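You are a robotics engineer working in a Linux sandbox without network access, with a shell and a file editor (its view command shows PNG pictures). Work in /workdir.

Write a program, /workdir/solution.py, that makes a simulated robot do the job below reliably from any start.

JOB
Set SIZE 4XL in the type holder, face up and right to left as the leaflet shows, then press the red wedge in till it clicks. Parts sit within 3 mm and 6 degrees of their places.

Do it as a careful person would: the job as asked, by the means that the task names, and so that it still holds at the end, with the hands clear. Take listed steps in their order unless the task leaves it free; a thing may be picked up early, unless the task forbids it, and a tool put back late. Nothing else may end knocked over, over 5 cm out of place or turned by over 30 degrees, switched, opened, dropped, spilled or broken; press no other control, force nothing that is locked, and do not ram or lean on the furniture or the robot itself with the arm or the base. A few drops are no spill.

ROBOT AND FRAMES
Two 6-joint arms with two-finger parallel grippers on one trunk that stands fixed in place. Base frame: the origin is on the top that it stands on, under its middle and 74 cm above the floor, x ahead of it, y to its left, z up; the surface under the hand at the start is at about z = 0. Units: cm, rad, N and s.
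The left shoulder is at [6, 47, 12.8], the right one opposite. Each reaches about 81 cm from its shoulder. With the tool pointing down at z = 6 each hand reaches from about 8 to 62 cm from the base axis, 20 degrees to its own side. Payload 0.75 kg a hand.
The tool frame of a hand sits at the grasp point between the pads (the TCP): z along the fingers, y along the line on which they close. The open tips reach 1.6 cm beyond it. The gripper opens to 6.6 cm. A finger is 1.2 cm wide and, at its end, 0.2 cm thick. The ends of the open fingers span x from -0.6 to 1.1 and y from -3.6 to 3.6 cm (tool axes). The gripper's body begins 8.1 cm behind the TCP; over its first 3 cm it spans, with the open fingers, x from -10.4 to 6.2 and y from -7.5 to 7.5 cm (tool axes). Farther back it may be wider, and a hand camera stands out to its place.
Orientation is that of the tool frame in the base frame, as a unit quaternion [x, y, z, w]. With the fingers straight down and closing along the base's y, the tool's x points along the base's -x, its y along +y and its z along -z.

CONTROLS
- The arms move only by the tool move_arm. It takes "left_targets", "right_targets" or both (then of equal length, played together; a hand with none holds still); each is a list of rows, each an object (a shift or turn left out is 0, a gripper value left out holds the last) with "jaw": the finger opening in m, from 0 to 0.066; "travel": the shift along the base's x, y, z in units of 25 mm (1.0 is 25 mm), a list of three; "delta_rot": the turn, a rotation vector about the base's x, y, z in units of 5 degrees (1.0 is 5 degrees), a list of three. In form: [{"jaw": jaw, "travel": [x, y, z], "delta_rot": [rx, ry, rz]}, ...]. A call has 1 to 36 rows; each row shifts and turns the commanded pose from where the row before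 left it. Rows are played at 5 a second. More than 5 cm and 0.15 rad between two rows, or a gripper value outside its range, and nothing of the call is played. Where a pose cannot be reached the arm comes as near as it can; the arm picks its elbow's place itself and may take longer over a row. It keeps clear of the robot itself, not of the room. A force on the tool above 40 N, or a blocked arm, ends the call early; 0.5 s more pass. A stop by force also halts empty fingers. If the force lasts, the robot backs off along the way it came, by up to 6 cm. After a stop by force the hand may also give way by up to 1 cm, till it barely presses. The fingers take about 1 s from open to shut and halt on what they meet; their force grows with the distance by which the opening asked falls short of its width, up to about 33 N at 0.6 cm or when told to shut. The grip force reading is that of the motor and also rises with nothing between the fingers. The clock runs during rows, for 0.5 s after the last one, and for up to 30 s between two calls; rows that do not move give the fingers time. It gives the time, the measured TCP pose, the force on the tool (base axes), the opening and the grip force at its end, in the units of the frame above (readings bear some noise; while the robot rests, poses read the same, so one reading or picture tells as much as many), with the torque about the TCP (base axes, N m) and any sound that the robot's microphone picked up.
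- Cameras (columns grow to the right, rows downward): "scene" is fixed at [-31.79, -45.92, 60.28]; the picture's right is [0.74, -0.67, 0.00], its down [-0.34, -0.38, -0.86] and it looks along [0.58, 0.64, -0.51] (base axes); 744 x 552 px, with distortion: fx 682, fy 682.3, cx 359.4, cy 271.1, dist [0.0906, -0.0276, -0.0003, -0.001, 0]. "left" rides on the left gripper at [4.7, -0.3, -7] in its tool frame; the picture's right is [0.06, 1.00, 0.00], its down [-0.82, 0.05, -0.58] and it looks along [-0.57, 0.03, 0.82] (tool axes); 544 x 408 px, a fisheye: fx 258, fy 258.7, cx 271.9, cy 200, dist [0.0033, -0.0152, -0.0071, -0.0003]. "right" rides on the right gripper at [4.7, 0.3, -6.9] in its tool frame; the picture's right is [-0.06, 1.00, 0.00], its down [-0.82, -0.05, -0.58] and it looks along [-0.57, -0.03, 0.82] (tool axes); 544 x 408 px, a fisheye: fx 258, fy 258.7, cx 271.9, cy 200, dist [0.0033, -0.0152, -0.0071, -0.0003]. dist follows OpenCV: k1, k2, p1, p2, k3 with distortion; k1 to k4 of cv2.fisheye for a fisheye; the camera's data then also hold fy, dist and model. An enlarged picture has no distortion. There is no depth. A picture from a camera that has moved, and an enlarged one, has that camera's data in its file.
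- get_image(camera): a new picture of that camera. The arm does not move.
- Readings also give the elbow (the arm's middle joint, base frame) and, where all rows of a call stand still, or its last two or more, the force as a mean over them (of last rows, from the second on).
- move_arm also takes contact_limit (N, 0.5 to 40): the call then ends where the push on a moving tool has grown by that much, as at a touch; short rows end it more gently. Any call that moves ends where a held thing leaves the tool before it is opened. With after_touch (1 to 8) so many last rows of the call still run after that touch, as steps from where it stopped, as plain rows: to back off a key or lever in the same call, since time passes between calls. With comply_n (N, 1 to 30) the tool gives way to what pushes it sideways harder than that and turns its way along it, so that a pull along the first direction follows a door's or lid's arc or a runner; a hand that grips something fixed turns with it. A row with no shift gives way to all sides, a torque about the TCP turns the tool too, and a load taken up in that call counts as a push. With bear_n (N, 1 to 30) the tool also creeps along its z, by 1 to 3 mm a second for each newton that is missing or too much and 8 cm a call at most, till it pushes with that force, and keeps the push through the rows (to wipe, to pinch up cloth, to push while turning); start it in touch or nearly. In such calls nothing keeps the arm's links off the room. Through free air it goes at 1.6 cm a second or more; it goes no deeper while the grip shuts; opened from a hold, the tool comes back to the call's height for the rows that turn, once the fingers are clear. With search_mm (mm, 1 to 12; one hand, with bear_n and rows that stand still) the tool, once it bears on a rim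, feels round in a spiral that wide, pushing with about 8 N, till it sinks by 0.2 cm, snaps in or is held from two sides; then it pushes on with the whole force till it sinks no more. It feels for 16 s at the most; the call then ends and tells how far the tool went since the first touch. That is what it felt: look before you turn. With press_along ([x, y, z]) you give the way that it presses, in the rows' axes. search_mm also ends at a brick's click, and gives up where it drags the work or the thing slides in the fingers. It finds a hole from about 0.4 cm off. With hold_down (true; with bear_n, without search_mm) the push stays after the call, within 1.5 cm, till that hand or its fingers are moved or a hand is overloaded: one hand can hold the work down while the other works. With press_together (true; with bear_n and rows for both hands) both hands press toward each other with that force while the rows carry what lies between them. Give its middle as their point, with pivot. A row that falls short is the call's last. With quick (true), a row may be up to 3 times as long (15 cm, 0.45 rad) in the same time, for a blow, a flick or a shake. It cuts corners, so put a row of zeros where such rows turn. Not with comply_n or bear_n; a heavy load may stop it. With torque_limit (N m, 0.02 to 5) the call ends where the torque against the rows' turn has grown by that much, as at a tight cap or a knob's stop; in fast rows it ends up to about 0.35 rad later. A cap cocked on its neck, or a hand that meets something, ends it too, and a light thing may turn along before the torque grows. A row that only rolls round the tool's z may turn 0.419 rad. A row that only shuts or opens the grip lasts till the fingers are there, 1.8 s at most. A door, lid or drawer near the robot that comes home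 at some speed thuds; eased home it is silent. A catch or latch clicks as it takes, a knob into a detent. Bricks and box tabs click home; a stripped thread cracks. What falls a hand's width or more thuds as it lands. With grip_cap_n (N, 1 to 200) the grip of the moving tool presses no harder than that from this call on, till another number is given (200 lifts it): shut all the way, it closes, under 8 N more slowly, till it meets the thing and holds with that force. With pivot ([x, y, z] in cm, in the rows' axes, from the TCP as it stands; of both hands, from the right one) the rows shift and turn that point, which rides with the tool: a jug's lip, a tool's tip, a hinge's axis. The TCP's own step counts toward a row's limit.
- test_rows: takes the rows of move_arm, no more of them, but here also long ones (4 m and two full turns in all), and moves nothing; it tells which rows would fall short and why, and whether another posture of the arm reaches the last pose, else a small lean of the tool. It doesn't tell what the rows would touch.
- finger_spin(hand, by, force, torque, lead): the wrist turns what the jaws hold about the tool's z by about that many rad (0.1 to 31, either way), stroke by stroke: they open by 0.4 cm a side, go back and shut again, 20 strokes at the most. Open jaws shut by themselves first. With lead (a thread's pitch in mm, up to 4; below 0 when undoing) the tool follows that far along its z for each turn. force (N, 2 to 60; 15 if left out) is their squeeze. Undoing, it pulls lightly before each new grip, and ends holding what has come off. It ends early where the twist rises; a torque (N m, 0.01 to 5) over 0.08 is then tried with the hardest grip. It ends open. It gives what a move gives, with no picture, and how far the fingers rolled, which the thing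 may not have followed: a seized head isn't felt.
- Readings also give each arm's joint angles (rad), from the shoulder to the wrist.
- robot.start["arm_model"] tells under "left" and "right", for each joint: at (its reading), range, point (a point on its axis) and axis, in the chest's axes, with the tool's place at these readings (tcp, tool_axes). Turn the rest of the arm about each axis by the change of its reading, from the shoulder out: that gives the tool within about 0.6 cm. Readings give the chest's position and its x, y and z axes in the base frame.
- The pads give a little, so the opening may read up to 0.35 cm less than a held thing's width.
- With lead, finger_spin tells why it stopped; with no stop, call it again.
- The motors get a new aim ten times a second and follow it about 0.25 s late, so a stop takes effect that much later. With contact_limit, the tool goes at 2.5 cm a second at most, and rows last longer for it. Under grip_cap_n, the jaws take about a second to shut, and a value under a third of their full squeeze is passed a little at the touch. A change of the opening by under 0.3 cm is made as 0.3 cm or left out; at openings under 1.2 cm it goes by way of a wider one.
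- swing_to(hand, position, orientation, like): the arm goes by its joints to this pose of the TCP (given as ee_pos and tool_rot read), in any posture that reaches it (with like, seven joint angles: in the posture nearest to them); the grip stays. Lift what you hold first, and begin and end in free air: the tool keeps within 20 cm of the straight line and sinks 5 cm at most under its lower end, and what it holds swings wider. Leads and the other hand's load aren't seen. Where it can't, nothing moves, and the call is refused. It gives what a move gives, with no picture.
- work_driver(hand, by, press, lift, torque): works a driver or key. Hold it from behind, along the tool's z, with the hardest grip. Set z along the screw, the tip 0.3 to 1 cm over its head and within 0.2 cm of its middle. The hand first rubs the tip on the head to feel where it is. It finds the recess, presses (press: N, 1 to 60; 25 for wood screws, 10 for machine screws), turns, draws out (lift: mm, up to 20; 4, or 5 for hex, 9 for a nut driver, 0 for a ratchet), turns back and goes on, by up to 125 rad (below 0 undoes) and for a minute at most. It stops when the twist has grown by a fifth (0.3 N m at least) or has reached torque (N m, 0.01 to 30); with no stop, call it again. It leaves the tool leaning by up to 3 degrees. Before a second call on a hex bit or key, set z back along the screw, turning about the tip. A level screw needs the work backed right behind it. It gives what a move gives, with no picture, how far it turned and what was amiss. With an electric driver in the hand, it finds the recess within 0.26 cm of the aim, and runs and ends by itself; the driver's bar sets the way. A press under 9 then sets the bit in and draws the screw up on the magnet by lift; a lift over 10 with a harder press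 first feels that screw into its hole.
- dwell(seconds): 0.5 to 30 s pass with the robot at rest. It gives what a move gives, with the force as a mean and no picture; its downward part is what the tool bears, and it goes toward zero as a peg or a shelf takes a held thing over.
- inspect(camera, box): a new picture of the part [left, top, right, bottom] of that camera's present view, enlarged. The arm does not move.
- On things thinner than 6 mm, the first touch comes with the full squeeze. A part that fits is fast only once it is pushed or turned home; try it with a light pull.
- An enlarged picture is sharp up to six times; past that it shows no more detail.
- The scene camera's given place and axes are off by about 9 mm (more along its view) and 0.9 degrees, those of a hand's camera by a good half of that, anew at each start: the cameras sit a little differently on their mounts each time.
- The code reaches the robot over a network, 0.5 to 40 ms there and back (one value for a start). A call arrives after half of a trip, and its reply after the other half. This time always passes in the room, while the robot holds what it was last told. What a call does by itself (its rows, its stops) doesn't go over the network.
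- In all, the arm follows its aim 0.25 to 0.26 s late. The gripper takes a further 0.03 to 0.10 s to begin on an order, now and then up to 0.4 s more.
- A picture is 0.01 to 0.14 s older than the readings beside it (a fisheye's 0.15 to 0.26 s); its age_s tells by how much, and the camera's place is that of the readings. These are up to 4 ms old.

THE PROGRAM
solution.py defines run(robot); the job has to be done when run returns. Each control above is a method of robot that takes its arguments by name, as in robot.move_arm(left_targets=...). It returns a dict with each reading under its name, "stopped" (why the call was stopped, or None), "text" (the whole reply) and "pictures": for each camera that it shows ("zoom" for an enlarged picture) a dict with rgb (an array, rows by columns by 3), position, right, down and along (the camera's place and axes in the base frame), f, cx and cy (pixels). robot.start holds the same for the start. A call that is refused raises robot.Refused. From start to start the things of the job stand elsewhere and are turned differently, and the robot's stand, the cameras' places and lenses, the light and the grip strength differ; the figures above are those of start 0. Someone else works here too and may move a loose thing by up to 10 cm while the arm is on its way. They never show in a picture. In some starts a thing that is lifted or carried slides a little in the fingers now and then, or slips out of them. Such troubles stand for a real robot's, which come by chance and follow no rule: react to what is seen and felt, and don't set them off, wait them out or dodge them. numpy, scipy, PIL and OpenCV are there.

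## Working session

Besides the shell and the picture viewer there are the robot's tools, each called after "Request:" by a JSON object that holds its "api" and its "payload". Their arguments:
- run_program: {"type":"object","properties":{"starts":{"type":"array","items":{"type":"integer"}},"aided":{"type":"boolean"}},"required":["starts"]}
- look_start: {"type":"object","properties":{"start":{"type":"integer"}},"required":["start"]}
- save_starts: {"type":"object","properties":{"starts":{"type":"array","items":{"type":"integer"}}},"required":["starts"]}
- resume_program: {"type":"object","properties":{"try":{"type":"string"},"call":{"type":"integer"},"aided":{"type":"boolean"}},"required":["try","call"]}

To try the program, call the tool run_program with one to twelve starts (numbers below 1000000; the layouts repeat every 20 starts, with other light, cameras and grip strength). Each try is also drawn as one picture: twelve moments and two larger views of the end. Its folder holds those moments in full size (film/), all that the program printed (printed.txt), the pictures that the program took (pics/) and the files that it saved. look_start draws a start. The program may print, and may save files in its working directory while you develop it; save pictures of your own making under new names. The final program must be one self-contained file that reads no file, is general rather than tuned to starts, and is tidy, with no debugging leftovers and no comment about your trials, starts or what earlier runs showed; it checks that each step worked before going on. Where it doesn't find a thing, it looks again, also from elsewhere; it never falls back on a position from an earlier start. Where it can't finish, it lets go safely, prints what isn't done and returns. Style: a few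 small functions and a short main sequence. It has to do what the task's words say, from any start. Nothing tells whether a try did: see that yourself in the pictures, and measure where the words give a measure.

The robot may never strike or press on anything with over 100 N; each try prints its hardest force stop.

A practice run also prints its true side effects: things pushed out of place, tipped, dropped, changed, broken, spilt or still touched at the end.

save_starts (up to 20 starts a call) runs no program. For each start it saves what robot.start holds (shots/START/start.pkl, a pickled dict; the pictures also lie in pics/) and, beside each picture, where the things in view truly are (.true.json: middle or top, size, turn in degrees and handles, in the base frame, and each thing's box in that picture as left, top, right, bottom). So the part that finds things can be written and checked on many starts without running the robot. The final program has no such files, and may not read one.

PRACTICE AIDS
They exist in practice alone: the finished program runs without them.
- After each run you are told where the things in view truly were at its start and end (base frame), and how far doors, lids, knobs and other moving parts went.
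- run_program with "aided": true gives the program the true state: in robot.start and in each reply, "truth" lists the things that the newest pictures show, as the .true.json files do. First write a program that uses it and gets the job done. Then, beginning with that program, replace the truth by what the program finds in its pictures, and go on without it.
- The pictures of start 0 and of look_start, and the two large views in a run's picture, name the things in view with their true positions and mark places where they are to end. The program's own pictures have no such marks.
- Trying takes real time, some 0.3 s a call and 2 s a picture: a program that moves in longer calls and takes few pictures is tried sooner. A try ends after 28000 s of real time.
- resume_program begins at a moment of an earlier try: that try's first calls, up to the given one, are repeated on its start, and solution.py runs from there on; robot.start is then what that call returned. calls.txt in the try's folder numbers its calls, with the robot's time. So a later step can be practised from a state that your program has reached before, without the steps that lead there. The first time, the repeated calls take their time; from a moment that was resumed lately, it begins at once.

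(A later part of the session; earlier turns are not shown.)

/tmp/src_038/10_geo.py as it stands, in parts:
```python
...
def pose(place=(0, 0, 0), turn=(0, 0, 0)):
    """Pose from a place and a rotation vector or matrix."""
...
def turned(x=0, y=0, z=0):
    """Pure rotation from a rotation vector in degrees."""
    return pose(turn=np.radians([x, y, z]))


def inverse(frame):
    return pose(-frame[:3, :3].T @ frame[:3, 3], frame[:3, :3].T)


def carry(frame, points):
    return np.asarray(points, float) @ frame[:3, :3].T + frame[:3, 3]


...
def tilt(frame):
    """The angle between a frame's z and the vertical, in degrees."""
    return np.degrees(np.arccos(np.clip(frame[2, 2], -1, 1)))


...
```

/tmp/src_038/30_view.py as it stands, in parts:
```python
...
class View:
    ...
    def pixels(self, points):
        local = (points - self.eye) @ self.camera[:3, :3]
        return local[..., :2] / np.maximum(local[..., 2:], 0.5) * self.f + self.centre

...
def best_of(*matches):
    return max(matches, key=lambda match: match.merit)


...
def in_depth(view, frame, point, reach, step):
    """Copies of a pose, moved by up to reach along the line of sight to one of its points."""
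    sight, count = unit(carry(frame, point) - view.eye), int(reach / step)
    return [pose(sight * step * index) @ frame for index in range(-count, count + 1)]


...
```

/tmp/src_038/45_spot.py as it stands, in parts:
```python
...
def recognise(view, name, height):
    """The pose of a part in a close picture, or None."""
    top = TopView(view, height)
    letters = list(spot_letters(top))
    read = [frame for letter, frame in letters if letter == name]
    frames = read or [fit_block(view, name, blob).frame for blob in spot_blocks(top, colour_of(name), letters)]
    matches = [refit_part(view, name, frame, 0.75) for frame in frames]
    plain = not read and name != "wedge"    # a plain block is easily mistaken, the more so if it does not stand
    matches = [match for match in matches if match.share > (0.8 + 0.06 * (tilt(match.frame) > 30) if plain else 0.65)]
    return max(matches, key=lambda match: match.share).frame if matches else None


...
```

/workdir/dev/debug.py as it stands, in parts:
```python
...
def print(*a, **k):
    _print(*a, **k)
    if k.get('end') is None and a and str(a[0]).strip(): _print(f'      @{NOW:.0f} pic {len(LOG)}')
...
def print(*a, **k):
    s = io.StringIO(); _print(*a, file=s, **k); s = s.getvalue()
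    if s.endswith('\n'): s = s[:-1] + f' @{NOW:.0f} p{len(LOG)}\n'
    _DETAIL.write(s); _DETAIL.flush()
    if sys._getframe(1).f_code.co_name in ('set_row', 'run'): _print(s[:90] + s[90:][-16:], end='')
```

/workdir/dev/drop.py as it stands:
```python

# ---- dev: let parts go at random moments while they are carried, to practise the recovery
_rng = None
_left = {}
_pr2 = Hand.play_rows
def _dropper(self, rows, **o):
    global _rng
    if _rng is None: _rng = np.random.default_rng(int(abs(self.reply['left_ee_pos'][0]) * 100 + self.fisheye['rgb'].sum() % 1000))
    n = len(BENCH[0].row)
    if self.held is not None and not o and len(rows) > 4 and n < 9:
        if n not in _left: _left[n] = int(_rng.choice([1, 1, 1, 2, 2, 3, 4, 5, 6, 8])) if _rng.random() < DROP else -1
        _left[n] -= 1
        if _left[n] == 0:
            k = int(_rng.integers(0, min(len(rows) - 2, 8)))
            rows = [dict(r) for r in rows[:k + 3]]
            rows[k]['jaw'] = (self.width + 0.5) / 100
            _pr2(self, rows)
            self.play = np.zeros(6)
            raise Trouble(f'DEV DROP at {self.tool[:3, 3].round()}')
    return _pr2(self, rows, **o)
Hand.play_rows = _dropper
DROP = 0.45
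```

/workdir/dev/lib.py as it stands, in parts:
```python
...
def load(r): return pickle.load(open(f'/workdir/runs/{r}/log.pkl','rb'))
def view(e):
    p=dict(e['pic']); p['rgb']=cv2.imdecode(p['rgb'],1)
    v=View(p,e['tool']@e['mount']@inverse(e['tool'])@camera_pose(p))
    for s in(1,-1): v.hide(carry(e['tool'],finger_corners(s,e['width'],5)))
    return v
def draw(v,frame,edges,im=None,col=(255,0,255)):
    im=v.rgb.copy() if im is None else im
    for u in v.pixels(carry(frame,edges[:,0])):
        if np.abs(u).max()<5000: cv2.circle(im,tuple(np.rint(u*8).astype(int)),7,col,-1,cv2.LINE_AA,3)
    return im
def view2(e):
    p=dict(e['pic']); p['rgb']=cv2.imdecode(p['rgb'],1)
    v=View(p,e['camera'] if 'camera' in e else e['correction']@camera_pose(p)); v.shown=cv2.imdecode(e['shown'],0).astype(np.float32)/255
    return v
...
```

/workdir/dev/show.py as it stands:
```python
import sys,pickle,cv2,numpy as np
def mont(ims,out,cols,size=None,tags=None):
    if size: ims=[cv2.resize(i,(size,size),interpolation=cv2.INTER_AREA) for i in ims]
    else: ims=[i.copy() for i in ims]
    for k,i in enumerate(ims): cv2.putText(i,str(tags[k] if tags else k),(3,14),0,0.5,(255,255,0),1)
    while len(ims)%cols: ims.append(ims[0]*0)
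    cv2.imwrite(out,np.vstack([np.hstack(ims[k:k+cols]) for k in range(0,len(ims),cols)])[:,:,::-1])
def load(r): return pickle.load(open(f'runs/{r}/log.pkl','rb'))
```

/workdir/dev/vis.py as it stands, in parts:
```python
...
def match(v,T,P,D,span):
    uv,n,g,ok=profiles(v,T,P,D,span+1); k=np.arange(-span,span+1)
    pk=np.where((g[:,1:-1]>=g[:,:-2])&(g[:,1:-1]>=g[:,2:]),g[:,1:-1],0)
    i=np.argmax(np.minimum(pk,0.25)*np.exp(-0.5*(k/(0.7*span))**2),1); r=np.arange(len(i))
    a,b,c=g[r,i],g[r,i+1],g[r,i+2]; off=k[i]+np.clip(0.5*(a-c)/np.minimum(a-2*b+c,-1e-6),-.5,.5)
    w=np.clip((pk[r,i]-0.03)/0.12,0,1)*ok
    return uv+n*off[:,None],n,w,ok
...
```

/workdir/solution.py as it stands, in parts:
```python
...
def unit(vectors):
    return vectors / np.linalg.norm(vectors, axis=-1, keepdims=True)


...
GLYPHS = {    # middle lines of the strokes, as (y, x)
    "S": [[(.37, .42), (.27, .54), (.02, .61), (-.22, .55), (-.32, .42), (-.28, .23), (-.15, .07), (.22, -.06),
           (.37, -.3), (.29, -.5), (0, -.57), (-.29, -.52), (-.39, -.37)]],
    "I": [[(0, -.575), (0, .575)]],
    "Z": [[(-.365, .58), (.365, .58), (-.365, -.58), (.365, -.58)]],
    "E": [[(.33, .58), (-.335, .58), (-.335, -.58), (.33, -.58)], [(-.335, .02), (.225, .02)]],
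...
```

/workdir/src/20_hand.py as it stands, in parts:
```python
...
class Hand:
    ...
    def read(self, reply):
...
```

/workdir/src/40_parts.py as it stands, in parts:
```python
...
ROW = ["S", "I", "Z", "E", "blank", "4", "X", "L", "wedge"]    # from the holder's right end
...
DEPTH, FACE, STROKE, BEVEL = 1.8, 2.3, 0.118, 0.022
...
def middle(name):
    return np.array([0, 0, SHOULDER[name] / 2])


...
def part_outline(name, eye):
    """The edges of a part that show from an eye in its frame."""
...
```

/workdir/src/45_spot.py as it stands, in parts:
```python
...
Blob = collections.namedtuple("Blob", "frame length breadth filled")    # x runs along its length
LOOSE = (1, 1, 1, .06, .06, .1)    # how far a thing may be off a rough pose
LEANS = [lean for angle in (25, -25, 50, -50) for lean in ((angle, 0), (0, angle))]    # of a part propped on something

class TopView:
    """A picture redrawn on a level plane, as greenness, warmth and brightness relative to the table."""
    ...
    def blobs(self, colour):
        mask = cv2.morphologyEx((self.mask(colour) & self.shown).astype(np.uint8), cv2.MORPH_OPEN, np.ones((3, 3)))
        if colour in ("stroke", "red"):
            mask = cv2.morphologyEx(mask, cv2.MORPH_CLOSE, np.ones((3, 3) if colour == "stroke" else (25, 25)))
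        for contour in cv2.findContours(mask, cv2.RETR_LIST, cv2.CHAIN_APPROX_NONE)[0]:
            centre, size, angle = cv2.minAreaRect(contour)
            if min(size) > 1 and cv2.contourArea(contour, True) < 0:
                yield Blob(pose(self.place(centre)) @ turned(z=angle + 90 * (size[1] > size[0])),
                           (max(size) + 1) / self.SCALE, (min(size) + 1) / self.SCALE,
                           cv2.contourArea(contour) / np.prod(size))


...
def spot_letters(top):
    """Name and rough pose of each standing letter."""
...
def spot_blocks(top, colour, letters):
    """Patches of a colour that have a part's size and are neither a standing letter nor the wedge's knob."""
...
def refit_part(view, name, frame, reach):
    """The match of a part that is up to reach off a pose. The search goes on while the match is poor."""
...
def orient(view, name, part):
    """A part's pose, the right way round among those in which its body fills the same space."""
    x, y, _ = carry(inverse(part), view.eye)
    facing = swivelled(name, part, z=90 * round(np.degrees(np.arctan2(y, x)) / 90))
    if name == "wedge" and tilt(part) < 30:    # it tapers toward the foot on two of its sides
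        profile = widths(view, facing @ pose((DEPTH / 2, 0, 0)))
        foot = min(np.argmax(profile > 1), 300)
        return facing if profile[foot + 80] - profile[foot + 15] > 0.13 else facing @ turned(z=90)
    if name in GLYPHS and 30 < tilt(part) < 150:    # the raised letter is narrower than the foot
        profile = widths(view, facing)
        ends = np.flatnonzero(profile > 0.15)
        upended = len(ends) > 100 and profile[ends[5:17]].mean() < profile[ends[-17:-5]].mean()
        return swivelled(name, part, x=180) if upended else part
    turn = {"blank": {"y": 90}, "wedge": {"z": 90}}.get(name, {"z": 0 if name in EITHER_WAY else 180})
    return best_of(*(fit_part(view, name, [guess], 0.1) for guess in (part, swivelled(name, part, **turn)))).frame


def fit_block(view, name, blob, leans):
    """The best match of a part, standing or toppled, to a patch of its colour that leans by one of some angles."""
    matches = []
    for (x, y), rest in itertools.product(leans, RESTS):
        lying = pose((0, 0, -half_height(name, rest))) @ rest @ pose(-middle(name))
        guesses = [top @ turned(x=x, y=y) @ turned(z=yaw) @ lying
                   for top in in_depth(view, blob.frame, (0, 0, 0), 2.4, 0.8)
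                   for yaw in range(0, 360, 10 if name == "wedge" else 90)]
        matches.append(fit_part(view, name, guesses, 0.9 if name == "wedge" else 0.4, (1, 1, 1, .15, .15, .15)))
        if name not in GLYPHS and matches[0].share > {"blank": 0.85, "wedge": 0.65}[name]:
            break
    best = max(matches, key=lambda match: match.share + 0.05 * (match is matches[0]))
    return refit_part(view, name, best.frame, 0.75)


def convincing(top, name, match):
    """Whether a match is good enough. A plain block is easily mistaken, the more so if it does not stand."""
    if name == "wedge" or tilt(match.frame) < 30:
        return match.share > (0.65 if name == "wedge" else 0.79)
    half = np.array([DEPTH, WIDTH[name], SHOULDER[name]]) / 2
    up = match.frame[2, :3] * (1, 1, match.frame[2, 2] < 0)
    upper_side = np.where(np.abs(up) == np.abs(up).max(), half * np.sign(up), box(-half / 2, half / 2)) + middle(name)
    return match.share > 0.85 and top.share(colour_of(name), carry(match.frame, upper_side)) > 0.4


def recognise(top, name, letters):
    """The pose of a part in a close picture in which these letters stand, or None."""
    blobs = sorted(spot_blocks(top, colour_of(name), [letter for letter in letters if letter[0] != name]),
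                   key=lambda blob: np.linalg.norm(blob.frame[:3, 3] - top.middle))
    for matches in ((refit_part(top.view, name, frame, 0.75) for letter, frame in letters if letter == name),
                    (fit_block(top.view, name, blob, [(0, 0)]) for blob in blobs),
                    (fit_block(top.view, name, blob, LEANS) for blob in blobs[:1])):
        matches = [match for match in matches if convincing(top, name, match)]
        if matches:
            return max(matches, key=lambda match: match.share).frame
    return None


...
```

View /workdir/dev/a.png

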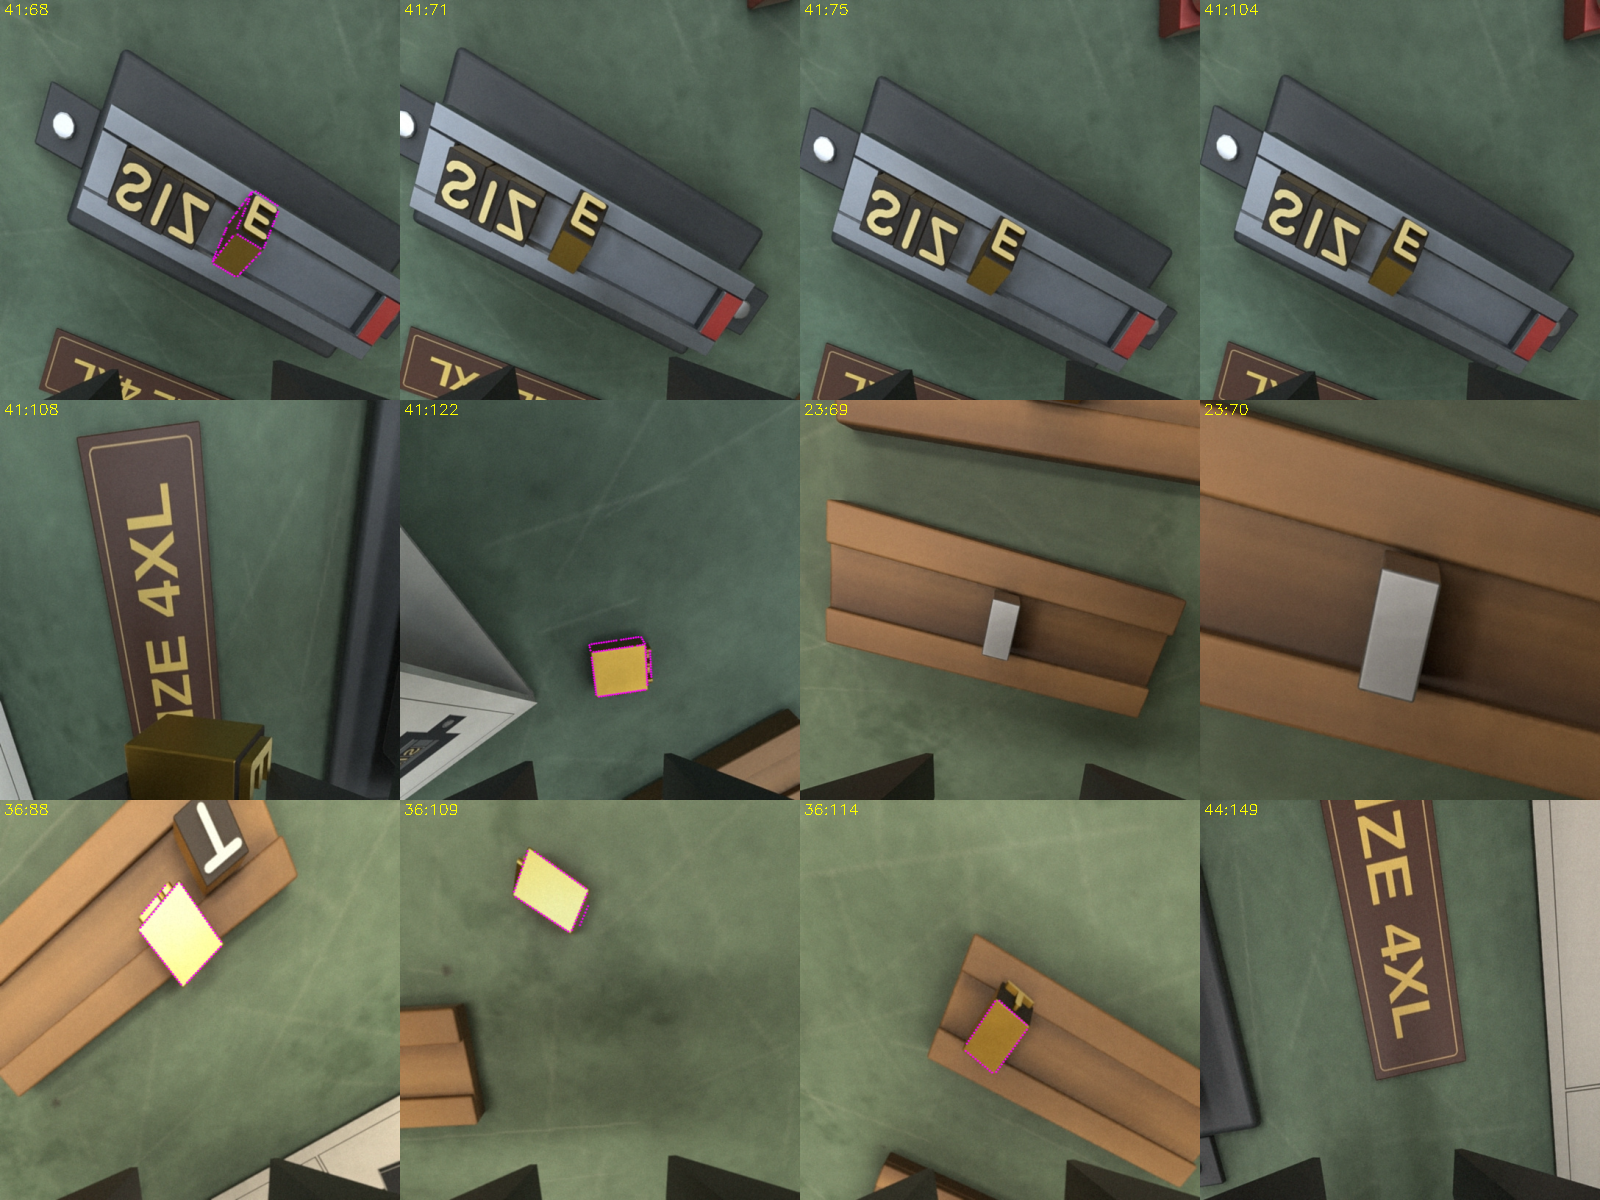

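```bash
cd /workdir; export OMP_NUM_THREADS=1; python - <<'E'
def sub(f,a,b,n=1):
    s=open(f).read(); assert s.count(a)==n,(f,a,s.count(a)); open(f,'w').write(s.replace(a,b))
f='src/45_spot.py'
sub(f,'''        mask = cv2.morphologyEx((self.mask(colour) & self.shown).astype(np.uint8), cv2.MORPH_OPEN, np.ones((3, 3)))
''','''        speck = cv2.getStructuringElement(cv2.MORPH_ELLIPSE, (9, 9)) if colour == "brass" else np.ones((3, 3))
        mask = cv2.morphologyEx((self.mask(colour) & self.shown).astype(np.uint8), cv2.MORPH_OPEN, speck)
''')
E
cat > /tmp/t2.py <<'E'
exec(open('/workdir/dev/lib.py').read())
_f=fit_part; ALL=[]
def fit_part(*a,**k):
    m=_f(*a,**k); ALL.append(m); return m
for run,name,ii in (('039_start41','E',(68,71,75,104)),('038_start36','4',(114,117)),('038_start36','T',(114,117))):
  L=load(run)
  for i in ii:
    e=L[i]; v=view2(e); top=TopView(v,e['point'][2]); letters=[l for l in spot_letters(top) if l[0]!=name]
    for b in spot_blocks(top,'brass',letters):
        ALL.clear(); fit_block(v,name,b,[(0,0)]+LEANS)
        print(run[-2:],i,name,'blob %.1f %.1f'%(b.length,b.breadth),[(round(m.share*100),round(m.merit),round(tilt(m.frame)),round(float(carry(m.frame,middle(name))[2]),1)) for m in sorted(ALL,key=lambda m:-m.share)[:9]])
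E
python /tmp/t2.py
```

```text
36 114 4 blob 2.2 1.6 [(95, 25, 176, 3.5), (93, 41, 176, 3.5), (85, 29, 88, 1.6), (85, 33, 113, 3.4), (84, 29, 88, 1.6), (83, 31, 113, 3.4), (83, 34, 169, 3.4), (82, 35, 169, 3.5), (79, 33, 110, 3.2)]
36 117 4 blob 2.2 1.6 [(89, 37, 113, 3.3), (89, 30, 174, 3.3), (88, 32, 110, 3.0), (88, 36, 113, 3.3), (85, 36, 169, 3.3), (85, 39, 110, 3.0), (83, 37, 110, 3.0), (79, 31, 84, -1.3), (78, 45, 80, -0.5)]
36 114 T blob 2.2 1.6 [(90, 46, 108, 2.5), (90, 45, 108, 2.5), (87, 35, 101, 2.0), (86, 35, 84, 1.9), (85, 29, 89, 1.5), (84, 28, 89, 1.5), (82, 36, 99, 1.4), (81, 31, 176, 2.0), (81, 48, 72, 2.2)]
36 117 T blob 2.2 1.6 [(97, 72, 75, 2.2), (96, 71, 75, 2.3), (92, 48, 108, 2.5), (91, 40, 84, 1.7), (90, 39, 103, 2.1), (82, 26, 176, 2.0), (82, 34, 163, 1.8), (81, 34, 99, 1.1), (80, 36, 109, -1.4)]
```

```bash
cd /workdir; export OMP_NUM_THREADS=1; cat > /tmp/t3.py <<'E'
exec(open('/workdir/dev/lib.py').read())
L=load('039_start41')
for i in (68,71,104):
    e=L[i]; v=view2(e); top=TopView(v,e['point'][2])
    print(i,[(round(b.length,2),round(b.breadth,2),round(b.filled,2),b.frame[:2,3]) for b in top.blobs('brass')],[(l,f[:3,3]) for l,f in spot_letters(top)])
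E
python /tmp/t3.py
```

```text
68 [(1.3, 1.25, np.float64(0.84), array([18.62, -6.32]))] [('Z', array([18.32, -8.44,  4.4 ])), ('I', array([18.35, -9.49,  4.4 ])), ('S', array([ 18.32, -10.5 ,   4.4 ]))]
71 [(1.18, 1.17, np.float64(0.87), array([18.61, -6.39]))] [('E', array([17.51, -6.18,  1.92])), ('Z', array([18.34, -8.57,  4.4 ])), ('I', array([18.36, -9.59,  4.4 ])), ('S', array([ 18.34, -10.61,   4.4 ]))]
104 [(1.2, 1.15, np.float64(0.86), array([18.57, -6.34]))] [('E', array([17.45, -5.99,  1.91])), ('Z', array([18.27, -8.49,  4.4 ])), ('I', array([18.3 , -9.51,  4.4 ])), ('S', array([ 18.27, -10.53,   4.4 ]))]
```

```bash
cd /workdir; export OMP_NUM_THREADS=1; python - <<'E'
def sub(f,a,b,n=1):
    s=open(f).read(); assert s.count(a)==n,(f,a,s.count(a)); open(f,'w').write(s.replace(a,b))
f='src/45_spot.py'
sub(f,'''def convincing(''','''def fit_leaning(view, name, part):
    """The best match of a letter that has been read as if it stood straight."""
    faces = in_depth(view, part @ pose((0, 0, FACE)), (0, 0, 0), 4, 0.4)
    matches = (fit_part(view, name, [face @ turned(x=x, y=y) @ pose((0, 0, -FACE)) for face in faces], 0.3, ASKEW)
               for x, y in LEANS)
    return refit_part(view, name, best_of(*matches).frame, 0.75)


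def convincing(''')
sub(f,'0.9 if name == "wedge" else 0.4, (1, 1, 1, .15, .15, .15)))','0.9 if name == "wedge" else 0.4, ASKEW))')
sub(f,'''LOOSE = (1, 1, 1, .06, .06, .1)    # how far a thing may be off a rough pose
''','''LOOSE, ASKEW = (1, 1, 1, .06, .06, .1), (1, 1, 1, .15, .15, .15)    # how far a thing may be off a rough pose
''')
sub(f,'''    for matches in ((refit_part(top.view, name, frame, 0.75) for letter, frame in letters if letter == name),
''','''    read = [frame for letter, frame in letters if letter == name]
    for matches in ((refit_part(top.view, name, frame, 0.75) for frame in read),
                    (fit_leaning(top.view, name, frame) for frame in read),
''')
sub(f,'''    best = max(matches, key=lambda match: match.share + 0.05 * (match is matches[0]))
''','''    best = max(matches, key=lambda match: match.share + match.merit / 300 + 0.05 * (match is matches[0]))
''')
E
cat > /tmp/t1.py <<'E'
exec(open('/workdir/dev/lib.py').read())
ims=[];tags=[]
S=[('039_start41','E',(68,71,75,104,108,70,122,130,139)),('038_start36','4',(88,91,99,109,114)),('039_start44','L',(149,)),('038_start25','X',(122,216)),('038_start35','S',(24,32))]
for run,name in (('039_start42','S'),('039_start43','4'),('039_start44','L'),('039_start44','blank'),('030_start8','I'),('038_start20','blank')):
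    L=load(run); S.append((run,name,[i for i,e in enumerate(L) if e['tag']=='examine' and ROW[min(len(e['row']),8)]==name and e['fits'] and L[i-1]['clock']!=e['clock'] and tilt(max(e['fits'],key=lambda f:f['q'])['frame'])>30][:3]))
for run,name,ii in S:
  L=load(run)
  for i in ii:
    e=L[i]; v=view2(e); t=time.time(); top=TopView(v,e['point'][2]); letters=list(spot_letters(top)); part=recognise(top,name,letters)
    print(run,i,[l for l,_ in letters],None if part is None else (carry(part,middle(name)),round(tilt(part))),round(time.time()-t,1))
    im=v.rgb if part is None else draw(v,part,part_outline(name,carry(inverse(part),v.eye)))
    if part is not None:
        u=np.clip(v.pixels(carry(part,middle(name))).astype(int),130,np.array(im.shape[1::-1])-130); im=im[u[1]-130:u[1]+130,u[0]-130:u[0]+130]
    ims.append(im); tags.append(f'{run[-2:]}:{i}')
mont(ims,'/workdir/dev/a.png',7,230,tags)
E
python /tmp/t1.py
```

```text
039_start41 68 ['Z', 'I', 'S'] None 0.2
039_start41 71 ['E', 'Z', 'I', 'S'] (array([18.01, -6.37,  6.1 ]), 46) 1.1
039_start41 75 ['E', 'Z', 'I', 'S'] (array([18.02, -6.34,  6.03]), 46) 1.1
039_start41 104 ['E', 'Z', 'I', 'S'] (array([17.97, -6.31,  6.04]), 46) 1.1
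039_start41 108 ['E', 'X', 'L'] None 1.3
039_start41 70 ['I', 'E', 'X', 'L'] None 1.4
039_start41 122 [] (array([ 36.23, -23.33,   0.63]), 94) 0.4
039_start41 130 [] (array([ 28.92, -29.61,   0.43]), 110) 3.9
039_start41 139 [] (array([ 30.67, -35.45,   0.43]), 83) 0.5
038_start36 88 ['T'] (array([ 29.25, -20.09,   2.03]), 86) 0.5
038_start36 91 ['T'] (array([ 29.33, -19.76,   1.91]), 83) 0.5
038_start36 99 [] (array([ 12.09, -12.02,   0.34]), 87) 0.4
038_start36 109 [] (array([ 32.42, -32.61,   0.74]), 100) 0.4
038_start36 114 [] (array([ 26.78, -17.65,   3.52]), 176) 0.4
039_start44 149 ['E', 'X', 'L'] None 1.2
038_start25 122 [] (array([17.33, 23.94,  1.45]), 94) 0.5
038_start25 216 [] (array([29.55, 37.56,  0.83]), 85) 0.4
038_start35 24 [] (array([ 22.66, -28.66,   0.6 ]), 91) 0.4
038_start35 32 [] (array([ 30.62, -37.49,   0.49]), 98) 0.4
039_start42 31 [] (array([17.43, -0.16,  0.56]), 88) 0.4
039_start42 33 [] (array([17.51,  1.13,  1.  ]), 92) 0.5
039_start42 41 [] (array([19.82, -8.06,  1.52]), 92) 1.1
039_start43 101 [] (array([ 43.24, -18.42,   0.5 ]), 91) 0.4
039_start43 109 [] (array([ 30.82, -34.25,   0.2 ]), 86) 0.4
039_start44 169 ['X', '4', 'E', 'Z', 'I'] None 4.3
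039_start44 171 ['I', 'E', 'X', '4'] (array([33.99,  5.31,  0.42]), 90) 0.8
039_start44 179 [] (array([17.35, -0.53,  0.14]), 103) 0.4
030_start8 33 [] (array([32.87, 19.16,  0.98]), 69) 3.9
030_start8 41 [] (array([21.9 ,  4.17,  0.29]), 90) 1.1
030_start8 43 [] (array([22.61,  5.04,  0.51]), 88) 0.4
038_start20 70 [] None 4.1
```

View /workdir/dev/a.png

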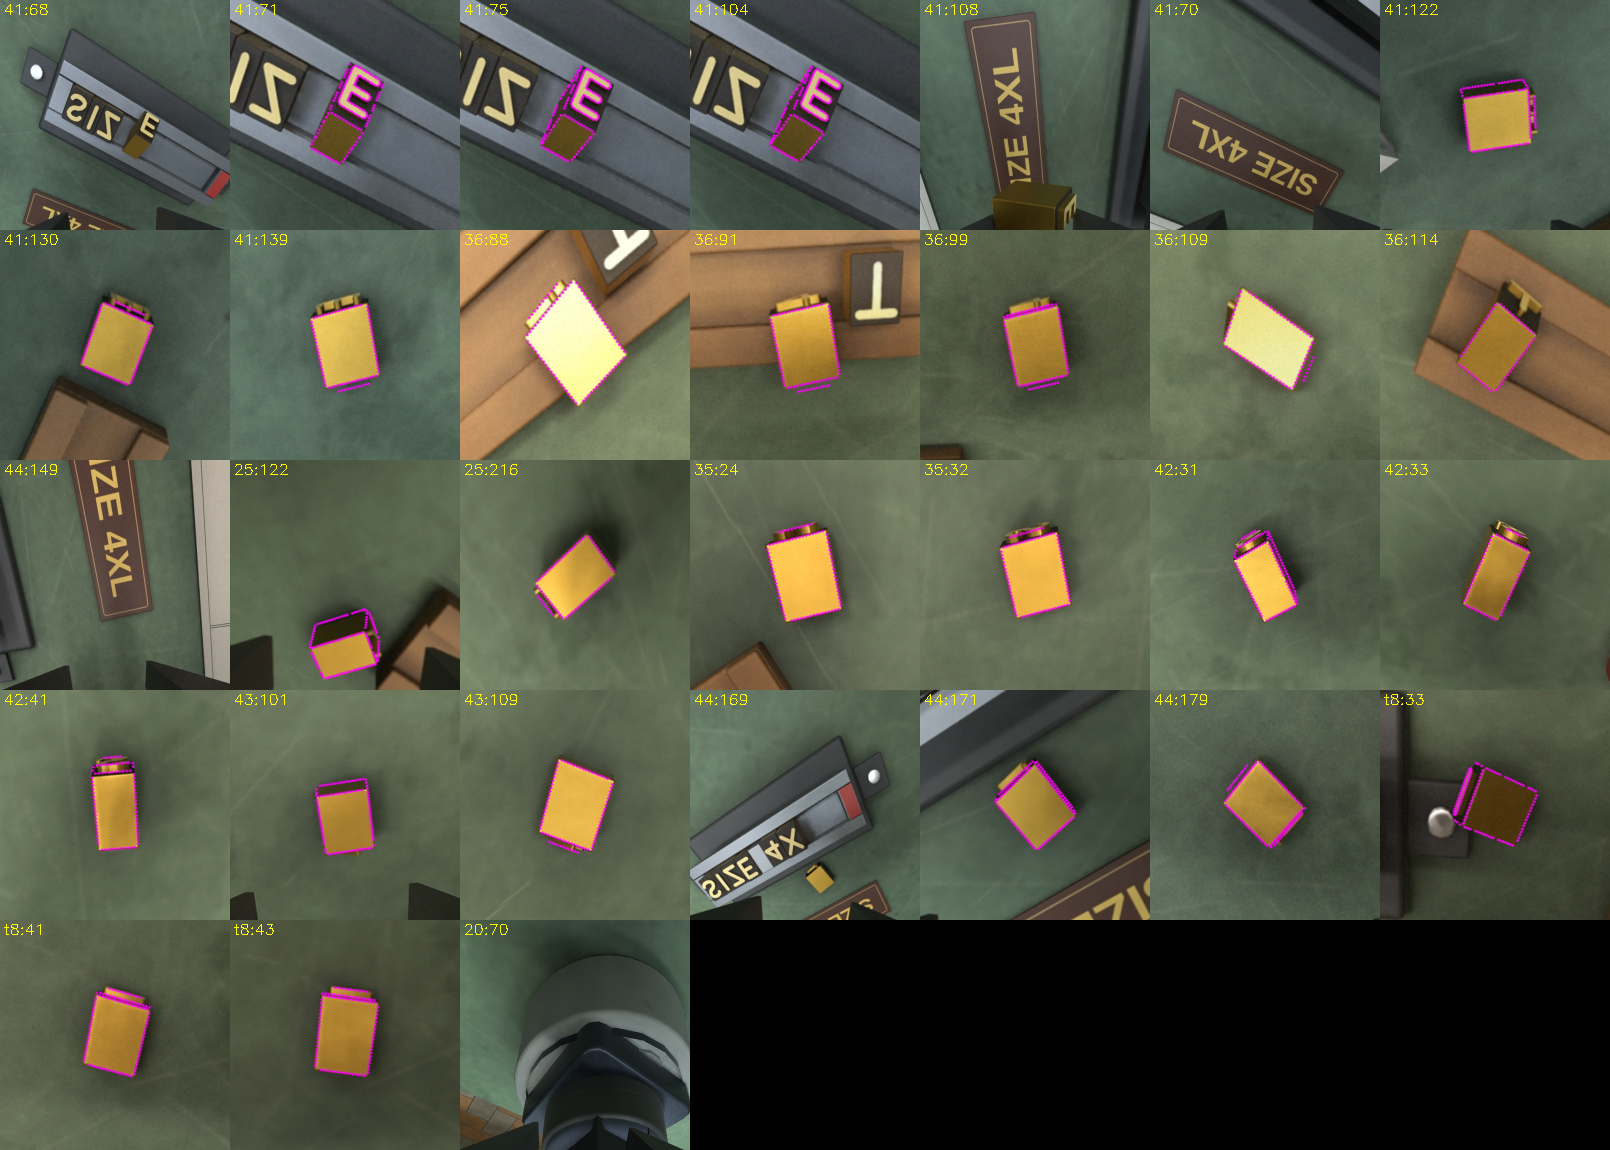

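```bash
cd /workdir; export OMP_NUM_THREADS=1; python - <<'E'
def sub(f,a,b,n=1):
    s=open(f).read(); assert s.count(a)==n,(f,a,s.count(a)); open(f,'w').write(s.replace(a,b))
f='src/45_spot.py'
sub(f,'''    x, y, _ = carry(inverse(part), view.eye)
''','''    x, y, z = unit(carry(inverse(part), view.eye))
''')
sub(f,'if name in GLYPHS and 30 < tilt(part) < 150:    #','if name in GLYPHS and 30 < tilt(part) < 150 and z < 0.5:    #')
E
cat src/*.py dev/debug.py dev/drop.py > solution.py; python -c "import solution"; awk 'length>120' src/*.py | grep -v DEBUG
```

```text
                "brass": (self.green > -0.03) & (self.warm > 0.55) | (self.green > -0.07) & (self.bright > 0.38)}[colour]
```

Request:
{"api": "run_program", "payload": {"starts": [45,46,47,48,49,61]}}

```text
start 45: the program ran to its end; ended at 2427 s after 1332 calls; force stops 0; side effects: none; picture: runs/043_start45/film.png
truly, at the start (base frame, cm): letter s type middle [37.0, -34.2, 1.2], turned -56.0 degrees; letter i type middle [30.4, 6.4, 1.2], turned 95.0 degrees; letter z type middle [15.3, -12.0, 1.2], turned -131.0 degrees; letter e type middle [33.0, 22.1, 1.2], turned 122.0 degrees; blank type middle [30.2, 18.1, 0.5], turned -159.0 degrees; figure four type middle [35.0, -29.2, 1.2], turned -108.0 degrees; letter x type middle [21.8, 26.5, 1.2], turned 43.0 degrees; letter l type middle [22.9, -27.2, 1.2], turned -156.0 degrees; locking wedge middle [20.8, 2.6, 2.0], turned 81.0 degrees; type leaflet middle [48.3, 4.6, 13.3], turned -92.0 degrees; type stick middle [25.9, 15.6, 0.9], turned -73.0 degrees; letter m type middle [18.0, 15.5, 2.4], turned -90.0 degrees; letter t type middle [27.5, -23.3, 2.4], turned -90.0 degrees; type stick middle [18.0, 15.5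, 0.9], turned -90.0 degrees; type stick middle [27.5, -27.5, 0.9], turned -90.0 degrees; sample label middle [34.0, -6.0, 0.1], turned -87.0 degrees
truly, at the end (base frame, cm): letter s type middle [23.5, -10.9, 5.8], turned -90.0 degrees; letter i type middle [23.5, -9.9, 5.8], turned 90.0 degrees; letter z type middle [23.5, -8.9, 5.8], turned 90.0 degrees; letter e type middle [23.5, -7.7, 5.8], turned -90.0 degrees; blank type middle [23.5, -6.7, 5.6], turned -90.0 degrees; figure four type middle [23.5, -5.6, 5.8], turned -90.0 degrees; letter x type middle [23.5, -4.2, 5.8], turned -90.0 degrees; letter l type middle [23.5, -2.8, 5.8], turned -90.0 degrees; locking wedge middle [23.5, -1.3, 6.6], turned -90.0 degrees; letter t type middle [27.5, -23.3, 2.4], turned -90.0 degrees; type stick middle [27.5, -27.5, 0.9], turned -90.0 degrees; letter m type middle [18.0, 15.5, 2.4], turned -90.0 degrees; type stick middle [14.8, -19.7, 0.9], turned -80.0 degrees; type stick middle [18.0, 15.5, 0.9], turned -90.0 degrees; type stick middle [25.9, 15.6, 0.9], turned -73.0 degrees; lower die middle [27.0, -55.3, 3.7], turned -90.0 degrees
S: it is not where it was @114 p20
Z: DEV DROP at [23. -8. 11.] @292 p57
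blank: DEV DROP at [30. 18.  4.] @1582 p215
4: DEV DROP at [ 35. -30.   6.] @1780 p252
X: DEV DROP at [24. -4. 12.] @1880 p273
L: DEV DROP at [ 22. -27.  14.] @2150 p321
wedge: DEV DROP at [16.  2. 23.] @2277 p348
The row is set and the wedge has clicked. @2427 p366

start 46: the program ran to its end; ended at 1445 s after 895 calls; force stops 0; side effects: none; picture: runs/043_start46/film.png
truly, at the start (base frame, cm): letter s type middle [41.6, -34.1, 1.2], turned -4.0 degrees; letter i type middle [40.7, 8.3, 1.2], turned -126.0 degrees; letter z type middle [28.0, -13.9, 1.2], turned 15.0 degrees; letter e type middle [41.2, 25.6, 1.2], turned 16.0 degrees; blank type middle [42.0, 19.1, 1.0], turned 178.0 degrees; figure four type middle [46.6, -22.8, 1.2], turned 83.0 degrees; letter x type middle [31.9, 28.5, 1.2], turned 107.0 degrees; letter l type middle [31.9, -27.9, 1.2], turned -65.0 degrees; locking wedge middle [16.4, 6.8, 2.0], turned -14.0 degrees; letter m type middle [28.0, 20.5, 2.4], turned -90.0 degrees; letter t type middle [37.5, -18.3, 2.4], turned -90.0 degrees; type stick middle [28.0, 20.5, 0.9], turned -90.0 degrees; type stick middle [37.5, 20.5, 0.9], turned -90.0 degrees; type stick middle [37.5, -22.5, 0.9], turned -90.0 degrees; type stick middle [28.0, -22.5, 0.9], turned -90.0 degrees; sample label middle [44.0, -1.0, 0.1], turned -87.0 degrees
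truly, at the end (base frame, cm): letter s type middle [33.5, -5.9, 5.8], turned -90.0 degrees; letter i type middle [33.5, -4.9, 5.8], turned -90.0 degrees; letter z type middle [33.5, -3.9, 5.8], turned -90.0 degrees; letter e type middle [33.5, -2.7, 5.8], turned -90.0 degrees; blank type middle [33.5, -1.7, 5.6], turned 90.0 degrees; figure four type middle [33.5, -0.6, 5.8], turned -90.0 degrees; letter x type middle [33.5, 0.8, 5.8], turned -90.0 degrees; letter l type middle [33.5, 2.0, 5.8], turned -90.0 degrees; locking wedge middle [33.5, 3.7, 6.6], turned -90.0 degrees; letter m type middle [28.0, 20.5, 2.4], turned -90.0 degrees; type stick middle [27.9, -22.5, 0.9], turned -91.0 degrees; type stick middle [28.0, 20.5, 0.9], turned -90.0 degrees; type stick middle [37.5, -22.5, 0.9], turned -90.0 degrees; type stick middle [37.5, 20.5, 0.9], turned -90.0 degrees; letter t type middle [37.5, -18.3, 2.4], turned -90.0 degrees; lower die middle [37.0, -50.3, 3.7], turned -90.0 degrees
S: DEV DROP at [34. -5.  8.] @142 p28
Z: DEV DROP at [34. -3. 10.] @299 p56
E: DEV DROP at [34. -2. 10.] @401 p76
4: stopped in row 6 (right hand): the held thing left the tool; the commanded pose is now d one @652 p118
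X: DEV DROP at [32. 28. 14.] @805 p144
L: DEV DROP at [34.  3. 10.] @929 p166
L: the fingers did not get down to it @966 p170
L: it is not where it was @1048 p183
L: stopped in row 4 (right hand): the held thing left the tool; the commanded pose is now  one @1116 p197
L: the arm can't go any lower here @1209 p214
wedge: DEV DROP at [16.  7. 14.] @1363 p241
The row is set and the wedge has clicked. @1445 p255

start 47: the program ran to its end; ended at 1182 s after 739 calls; force stops 0; side effects: none; picture: runs/043_start47/film.png
truly, at the start (base frame, cm): letter s type middle [27.4, -22.1, 1.2], turned -35.0 degrees; letter i type middle [36.8, 21.7, 1.2], turned 27.0 degrees; letter z type middle [17.0, 0.3, 1.2], turned 87.0 degrees; letter e type middle [40.5, 34.8, 1.2], turned -132.0 degrees; blank type middle [33.2, 33.7, 2.2], turned -110.0 degrees; figure four type middle [28.0, -13.5, 1.2], turned -14.0 degrees; letter x type middle [24.3, 41.6, 1.2], turned 118.0 degrees; letter l type middle [19.6, -13.7, 1.2], turned -153.0 degrees; locking wedge middle [11.5, 10.7, 2.0], turned 21.0 degrees; press ram middle [32.0, -44.8, 5.8], turned -90.0 degrees; pivot pin middle [32.0, -49.3, 2.8], turned -90.0 degrees; lower die middle [32.0, -40.3, 3.7], turned -90.0 degrees; parts block middle [32.0, -44.8, 1.8], turned -90.0 degrees; thumb nut middle [22.0, -50.5, 1.2], turned -90.0 degrees; edge guide middle [22.2, -43.0, 1.0], turned 0.0 degrees; type stick middle [33.2, 33.7, 0.9], turned -110.0 degrees
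truly, at the end (base frame, cm): letter s type middle [28.5, 4.1, 5.8], turned -90.0 degrees; letter i type middle [28.5, 5.1, 5.8], turned -90.0 degrees; letter z type middle [28.5, 6.1, 5.8], turned -90.0 degrees; letter e type middle [28.5, 7.2, 5.8], turned -90.0 degrees; blank type middle [28.5, 8.3, 5.6], turned 90.0 degrees; figure four type middle [28.5, 9.4, 5.8], turned -90.0 degrees; letter x type middle [28.5, 10.8, 5.8], turned 90.0 degrees; letter l type middle [28.5, 12.0, 5.8], turned -90.0 degrees; locking wedge middle [28.5, 13.6, 6.6], turned 90.0 degrees; letter m type middle [23.0, 30.5, 2.4], turned -90.0 degrees; type stick middle [23.0, 30.5, 0.9], turned -90.0 degrees; edge guide middle [22.2, -43.0, 1.0], turned 0.0 degrees; type stick middle [33.2, 33.7, 0.9], turned -110.0 degrees; parts block middle [32.0, -44.8, 1.8], turned -90.0 degrees; pivot pin middle [32.0, -49.3, 2.8], turned -90.0 degrees; thumb nut middle [22.0, -50.5, 1.2], turned -90.0 degrees
I: DEV DROP at [36. 21. 15.] @203 p37
4: DEV DROP at [ 28. -14.  12.] @543 p101
L: the fingers did not get down to it @715 p132
L: DEV DROP at [ 12. -12.   4.] @808 p148
wedge: DEV DROP at [22. 11. 14.] @935 p170
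The row is set and the wedge has clicked. @1182 p204

start 48: the program ran to its end; ended at 1125 s after 698 calls; force stops 0; side effects: none; picture: runs/043_start48/film.png
truly, at the start (base frame, cm): letter s type middle [32.8, -23.5, 1.2], turned -141.0 degrees; letter i type middle [32.8, 19.4, 0.9], turned -98.0 degrees; letter z type middle [28.8, -3.8, 1.2], turned -73.0 degrees; letter e type middle [33.3, 37.2, 1.2], turned -116.0 degrees; blank type middle [32.8, 31.8, 1.0], turned 141.0 degrees; figure four type middle [35.4, -17.6, 2.4], turned 91.0 degrees; letter x type middle [20.2, 28.6, 1.2], turned 9.0 degrees; letter l type middle [21.1, -12.3, 1.2], turned 142.0 degrees; locking wedge middle [27.0, 19.6, 2.0], turned -34.0 degrees; letter t type middle [36.7, -8.2, 2.4], turned -98.0 degrees; type stick middle [37.5, 30.5, 0.9], turned -90.0 degrees; type stick middle [28.0, -12.5, 0.9], turned -90.0 degrees; type stick middle [36.1, -12.4, 0.9], turned -98.0 degrees; sample label middle [44.0, 9.0, 0.1], turned -87.0 degrees; letter m type middle [19.6, 20.7, 2.4], turned -112.0 degrees; type stick middle [19.6, 20.7, 0.9], turned -112.0 degrees
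truly, at the end (base frame, cm): letter s type middle [33.5, 4.1, 5.8], turned -90.0 degrees; letter i type middle [33.5, 5.1, 5.8], turned 90.0 degrees; letter z type middle [33.5, 6.1, 5.8], turned -90.0 degrees; letter e type middle [33.5, 7.3, 5.8], turned -90.0 degrees; blank type middle [33.5, 8.3, 5.6], turned -90.0 degrees; figure four type middle [33.5, 9.4, 5.8], turned -90.0 degrees; letter x type middle [33.5, 10.8, 5.8], turned -90.0 degrees; letter l type middle [33.5, 12.0, 5.8], turned -90.0 degrees; locking wedge middle [33.5, 13.7, 6.6], turned -90.0 degrees; letter m type middle [19.6, 20.8, 2.4], turned -112.0 degrees; press ram middle [37.0, -44.8, 5.8], turned -90.0 degrees; edge guide middle [27.2, -43.0, 1.0], turned 0.0 degrees; lower die middle [37.0, -40.3, 3.7], turned -90.0 degrees; type stick middle [19.7, 20.8, 0.9], turned -112.0 degrees; type stick middle [37.5, 30.5, 0.9], turned -90.0 degrees; thumb nut middle [27.0, -50.5, 1.2], turned -90.0 degrees
I: DEV DROP at [33. 20. 14.] @206 p41
Z: DEV DROP at [29. -4.  4.] @487 p86
The row is set and the wedge has clicked. @1125 p200

start 49: the program ran to its end; ended at 1840 s after 1157 calls; force stops 0; side effects: none; picture: runs/043_start49/film.png
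truly, at the start (base frame, cm): letter s type middle [30.4, -35.8, 1.2], turned 135.0 degrees; letter i type middle [26.5, 7.3, 1.2], turned 85.0 degrees; letter z type middle [13.8, -21.3, 1.2], turned -14.0 degrees; letter e type middle [26.7, 25.9, 1.2], turned -61.0 degrees; blank type middle [23.0, 19.4, 1.0], turned -82.0 degrees; figure four type middle [31.0, -32.5, 1.2], turned -169.0 degrees; letter x type middle [12.4, 22.9, 1.2], turned 32.0 degrees; letter l type middle [12.7, -32.0, 1.2], turned -99.0 degrees; locking wedge middle [18.1, 4.1, 2.0], turned 51.0 degrees; letter t type middle [27.5, -23.3, 2.4], turned -90.0 degrees; type stick middle [26.3, 16.7, 0.9], turned -98.0 degrees; type leaflet middle [50.1, -7.5, 13.3], turned -91.0 degrees; type stick middle [27.5, -27.5, 0.9], turned -90.0 degrees; sample label middle [34.0, -6.0, 0.1], turned -87.0 degrees; letter m type middle [18.0, 15.5, 2.4], turned -90.0 degrees; type stick middle [18.0, 15.5, 0.9], turned -90.0 degrees
truly, at the end (base frame, cm): letter s type middle [23.5, -10.9, 5.8], turned 90.0 degrees; letter i type middle [23.5, -9.9, 5.8], turned 90.0 degrees; letter z type middle [23.5, -8.9, 5.8], turned -90.0 degrees; letter e type middle [23.5, -7.8, 5.8], turned -90.0 degrees; blank type middle [23.5, -6.7, 5.6], turned -90.0 degrees; figure four type middle [23.5, -5.6, 5.8], turned -90.0 degrees; letter x type middle [23.5, -4.2, 5.8], turned -90.0 degrees; letter l type middle [23.5, -3.0, 5.8], turned -90.0 degrees; locking wedge middle [23.5, -1.4, 6.6], turned 90.0 degrees; type stick middle [16.4, -32.7, 0.9], turned -114.0 degrees; letter t type middle [27.5, -23.3, 2.4], turned -90.0 degrees; type stick middle [27.5, -27.5, 0.9], turned -90.0 degrees; letter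 m type middle [18.0, 15.5, 2.4], turned -90.0 degrees; type stick middle [26.4, 16.6, 0.9], turned -98.0 degrees; type stick middle [18.0, 15.5, 0.9], turned -90.0 degrees; lower die middle [27.0, -55.3, 3.7], turned -90.0 degrees
S: DEV DROP at [ 24. -10.  10.] @130 p26
I: DEV DROP at [26.  7.  5.] @358 p63
E: DEV DROP at [24. -7.  9.] @552 p102
blank: the fingers did not get down to it @726 p128
blank: the fingers did not get down to it @754 p133
X: DEV DROP at [23. -4. 11.] @1000 p175
X: it is not where it was @1027 p178
X: the fingers did not get down to it @1179 p194
X: the fingers could not be brought over it @1256 p205
X: the fingers did not get down to it @1367 p213
wedge: DEV DROP at [18.  4.  6.] @1709 p266
The row is set and the wedge has clicked. @1840 p286

start 61: the program ran to its end; ended at 815 s after 520 calls; force stops 0; side effects: none; picture: runs/043_start61/film.png
truly, at the start (base frame, cm): letter s type middle [18.0, -32.9, 1.2], turned 132.0 degrees; letter i type middle [28.8, 14.0, 1.2], turned 142.0 degrees; letter z type middle [3.6, -20.7, 1.2], turned 158.0 degrees; letter e type middle [22.6, 23.5, 1.2], turned -67.0 degrees; blank type middle [18.5, 17.4, 1.0], turned 16.0 degrees; figure four type middle [28.2, -23.4, 2.4], turned 90.0 degrees; letter x type middle [13.9, 27.6, 1.2], turned -120.0 degrees; letter l type middle [5.4, -29.3, 1.2], turned -53.0 degrees; locking wedge middle [7.8, -3.7, 2.0], turned 37.0 degrees; type leaflet middle [45.5, 0.7, 13.3], turned -88.0 degrees; sample label middle [29.0, -6.0, 0.1], turned -87.0 degrees; letter t type middle [28.1, -19.2, 2.4], turned -90.0 degrees; type stick middle [22.5, 15.5, 0.9], turned -90.0 degrees; type stick middle [28.2, -23.4, 0.9], turned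 -90.0 degrees; letter m type middle [13.0, 15.5, 2.4], turned -90.0 degrees; type stick middle [13.0, 15.5, 0.9], turned -90.0 degrees
truly, at the end (base frame, cm): letter s type middle [18.5, -10.9, 5.8], turned -90.0 degrees; letter i type middle [18.5, -9.9, 5.8], turned 90.0 degrees; letter z type middle [18.5, -8.9, 5.8], turned 90.0 degrees; letter e type middle [18.5, -7.7, 5.8], turned -90.0 degrees; blank type middle [18.5, -6.7, 5.6], turned -90.0 degrees; figure four type middle [18.5, -5.6, 5.8], turned -90.0 degrees; letter x type middle [18.5, -4.2, 5.8], turned 90.0 degrees; letter l type middle [18.5, -3.0, 5.8], turned -90.0 degrees; locking wedge middle [18.5, -1.3, 6.6], turned 0.0 degrees; type stick middle [13.0, -27.5, 0.9], turned -90.0 degrees; type stick middle [28.0, -23.4, 0.9], turned -90.0 degrees; letter t type middle [28.0, -19.2, 2.4], turned -91.0 degrees; lower die middle [22.0, -55.3, 3.7], turned -90.0 degrees; letter m type middle [13.0, 15.5, 2.4], turned -90.0 degrees; type stick middle [22.5, 15.5, 0.9], turned -90.0 degrees; type stick middle [13.0, 15.5, 0.9], turned -90.0 degrees
wedge: DEV DROP at [ 7. -3.  6.] @700 p133
The row is set and the wedge has clicked. @815 p147
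```

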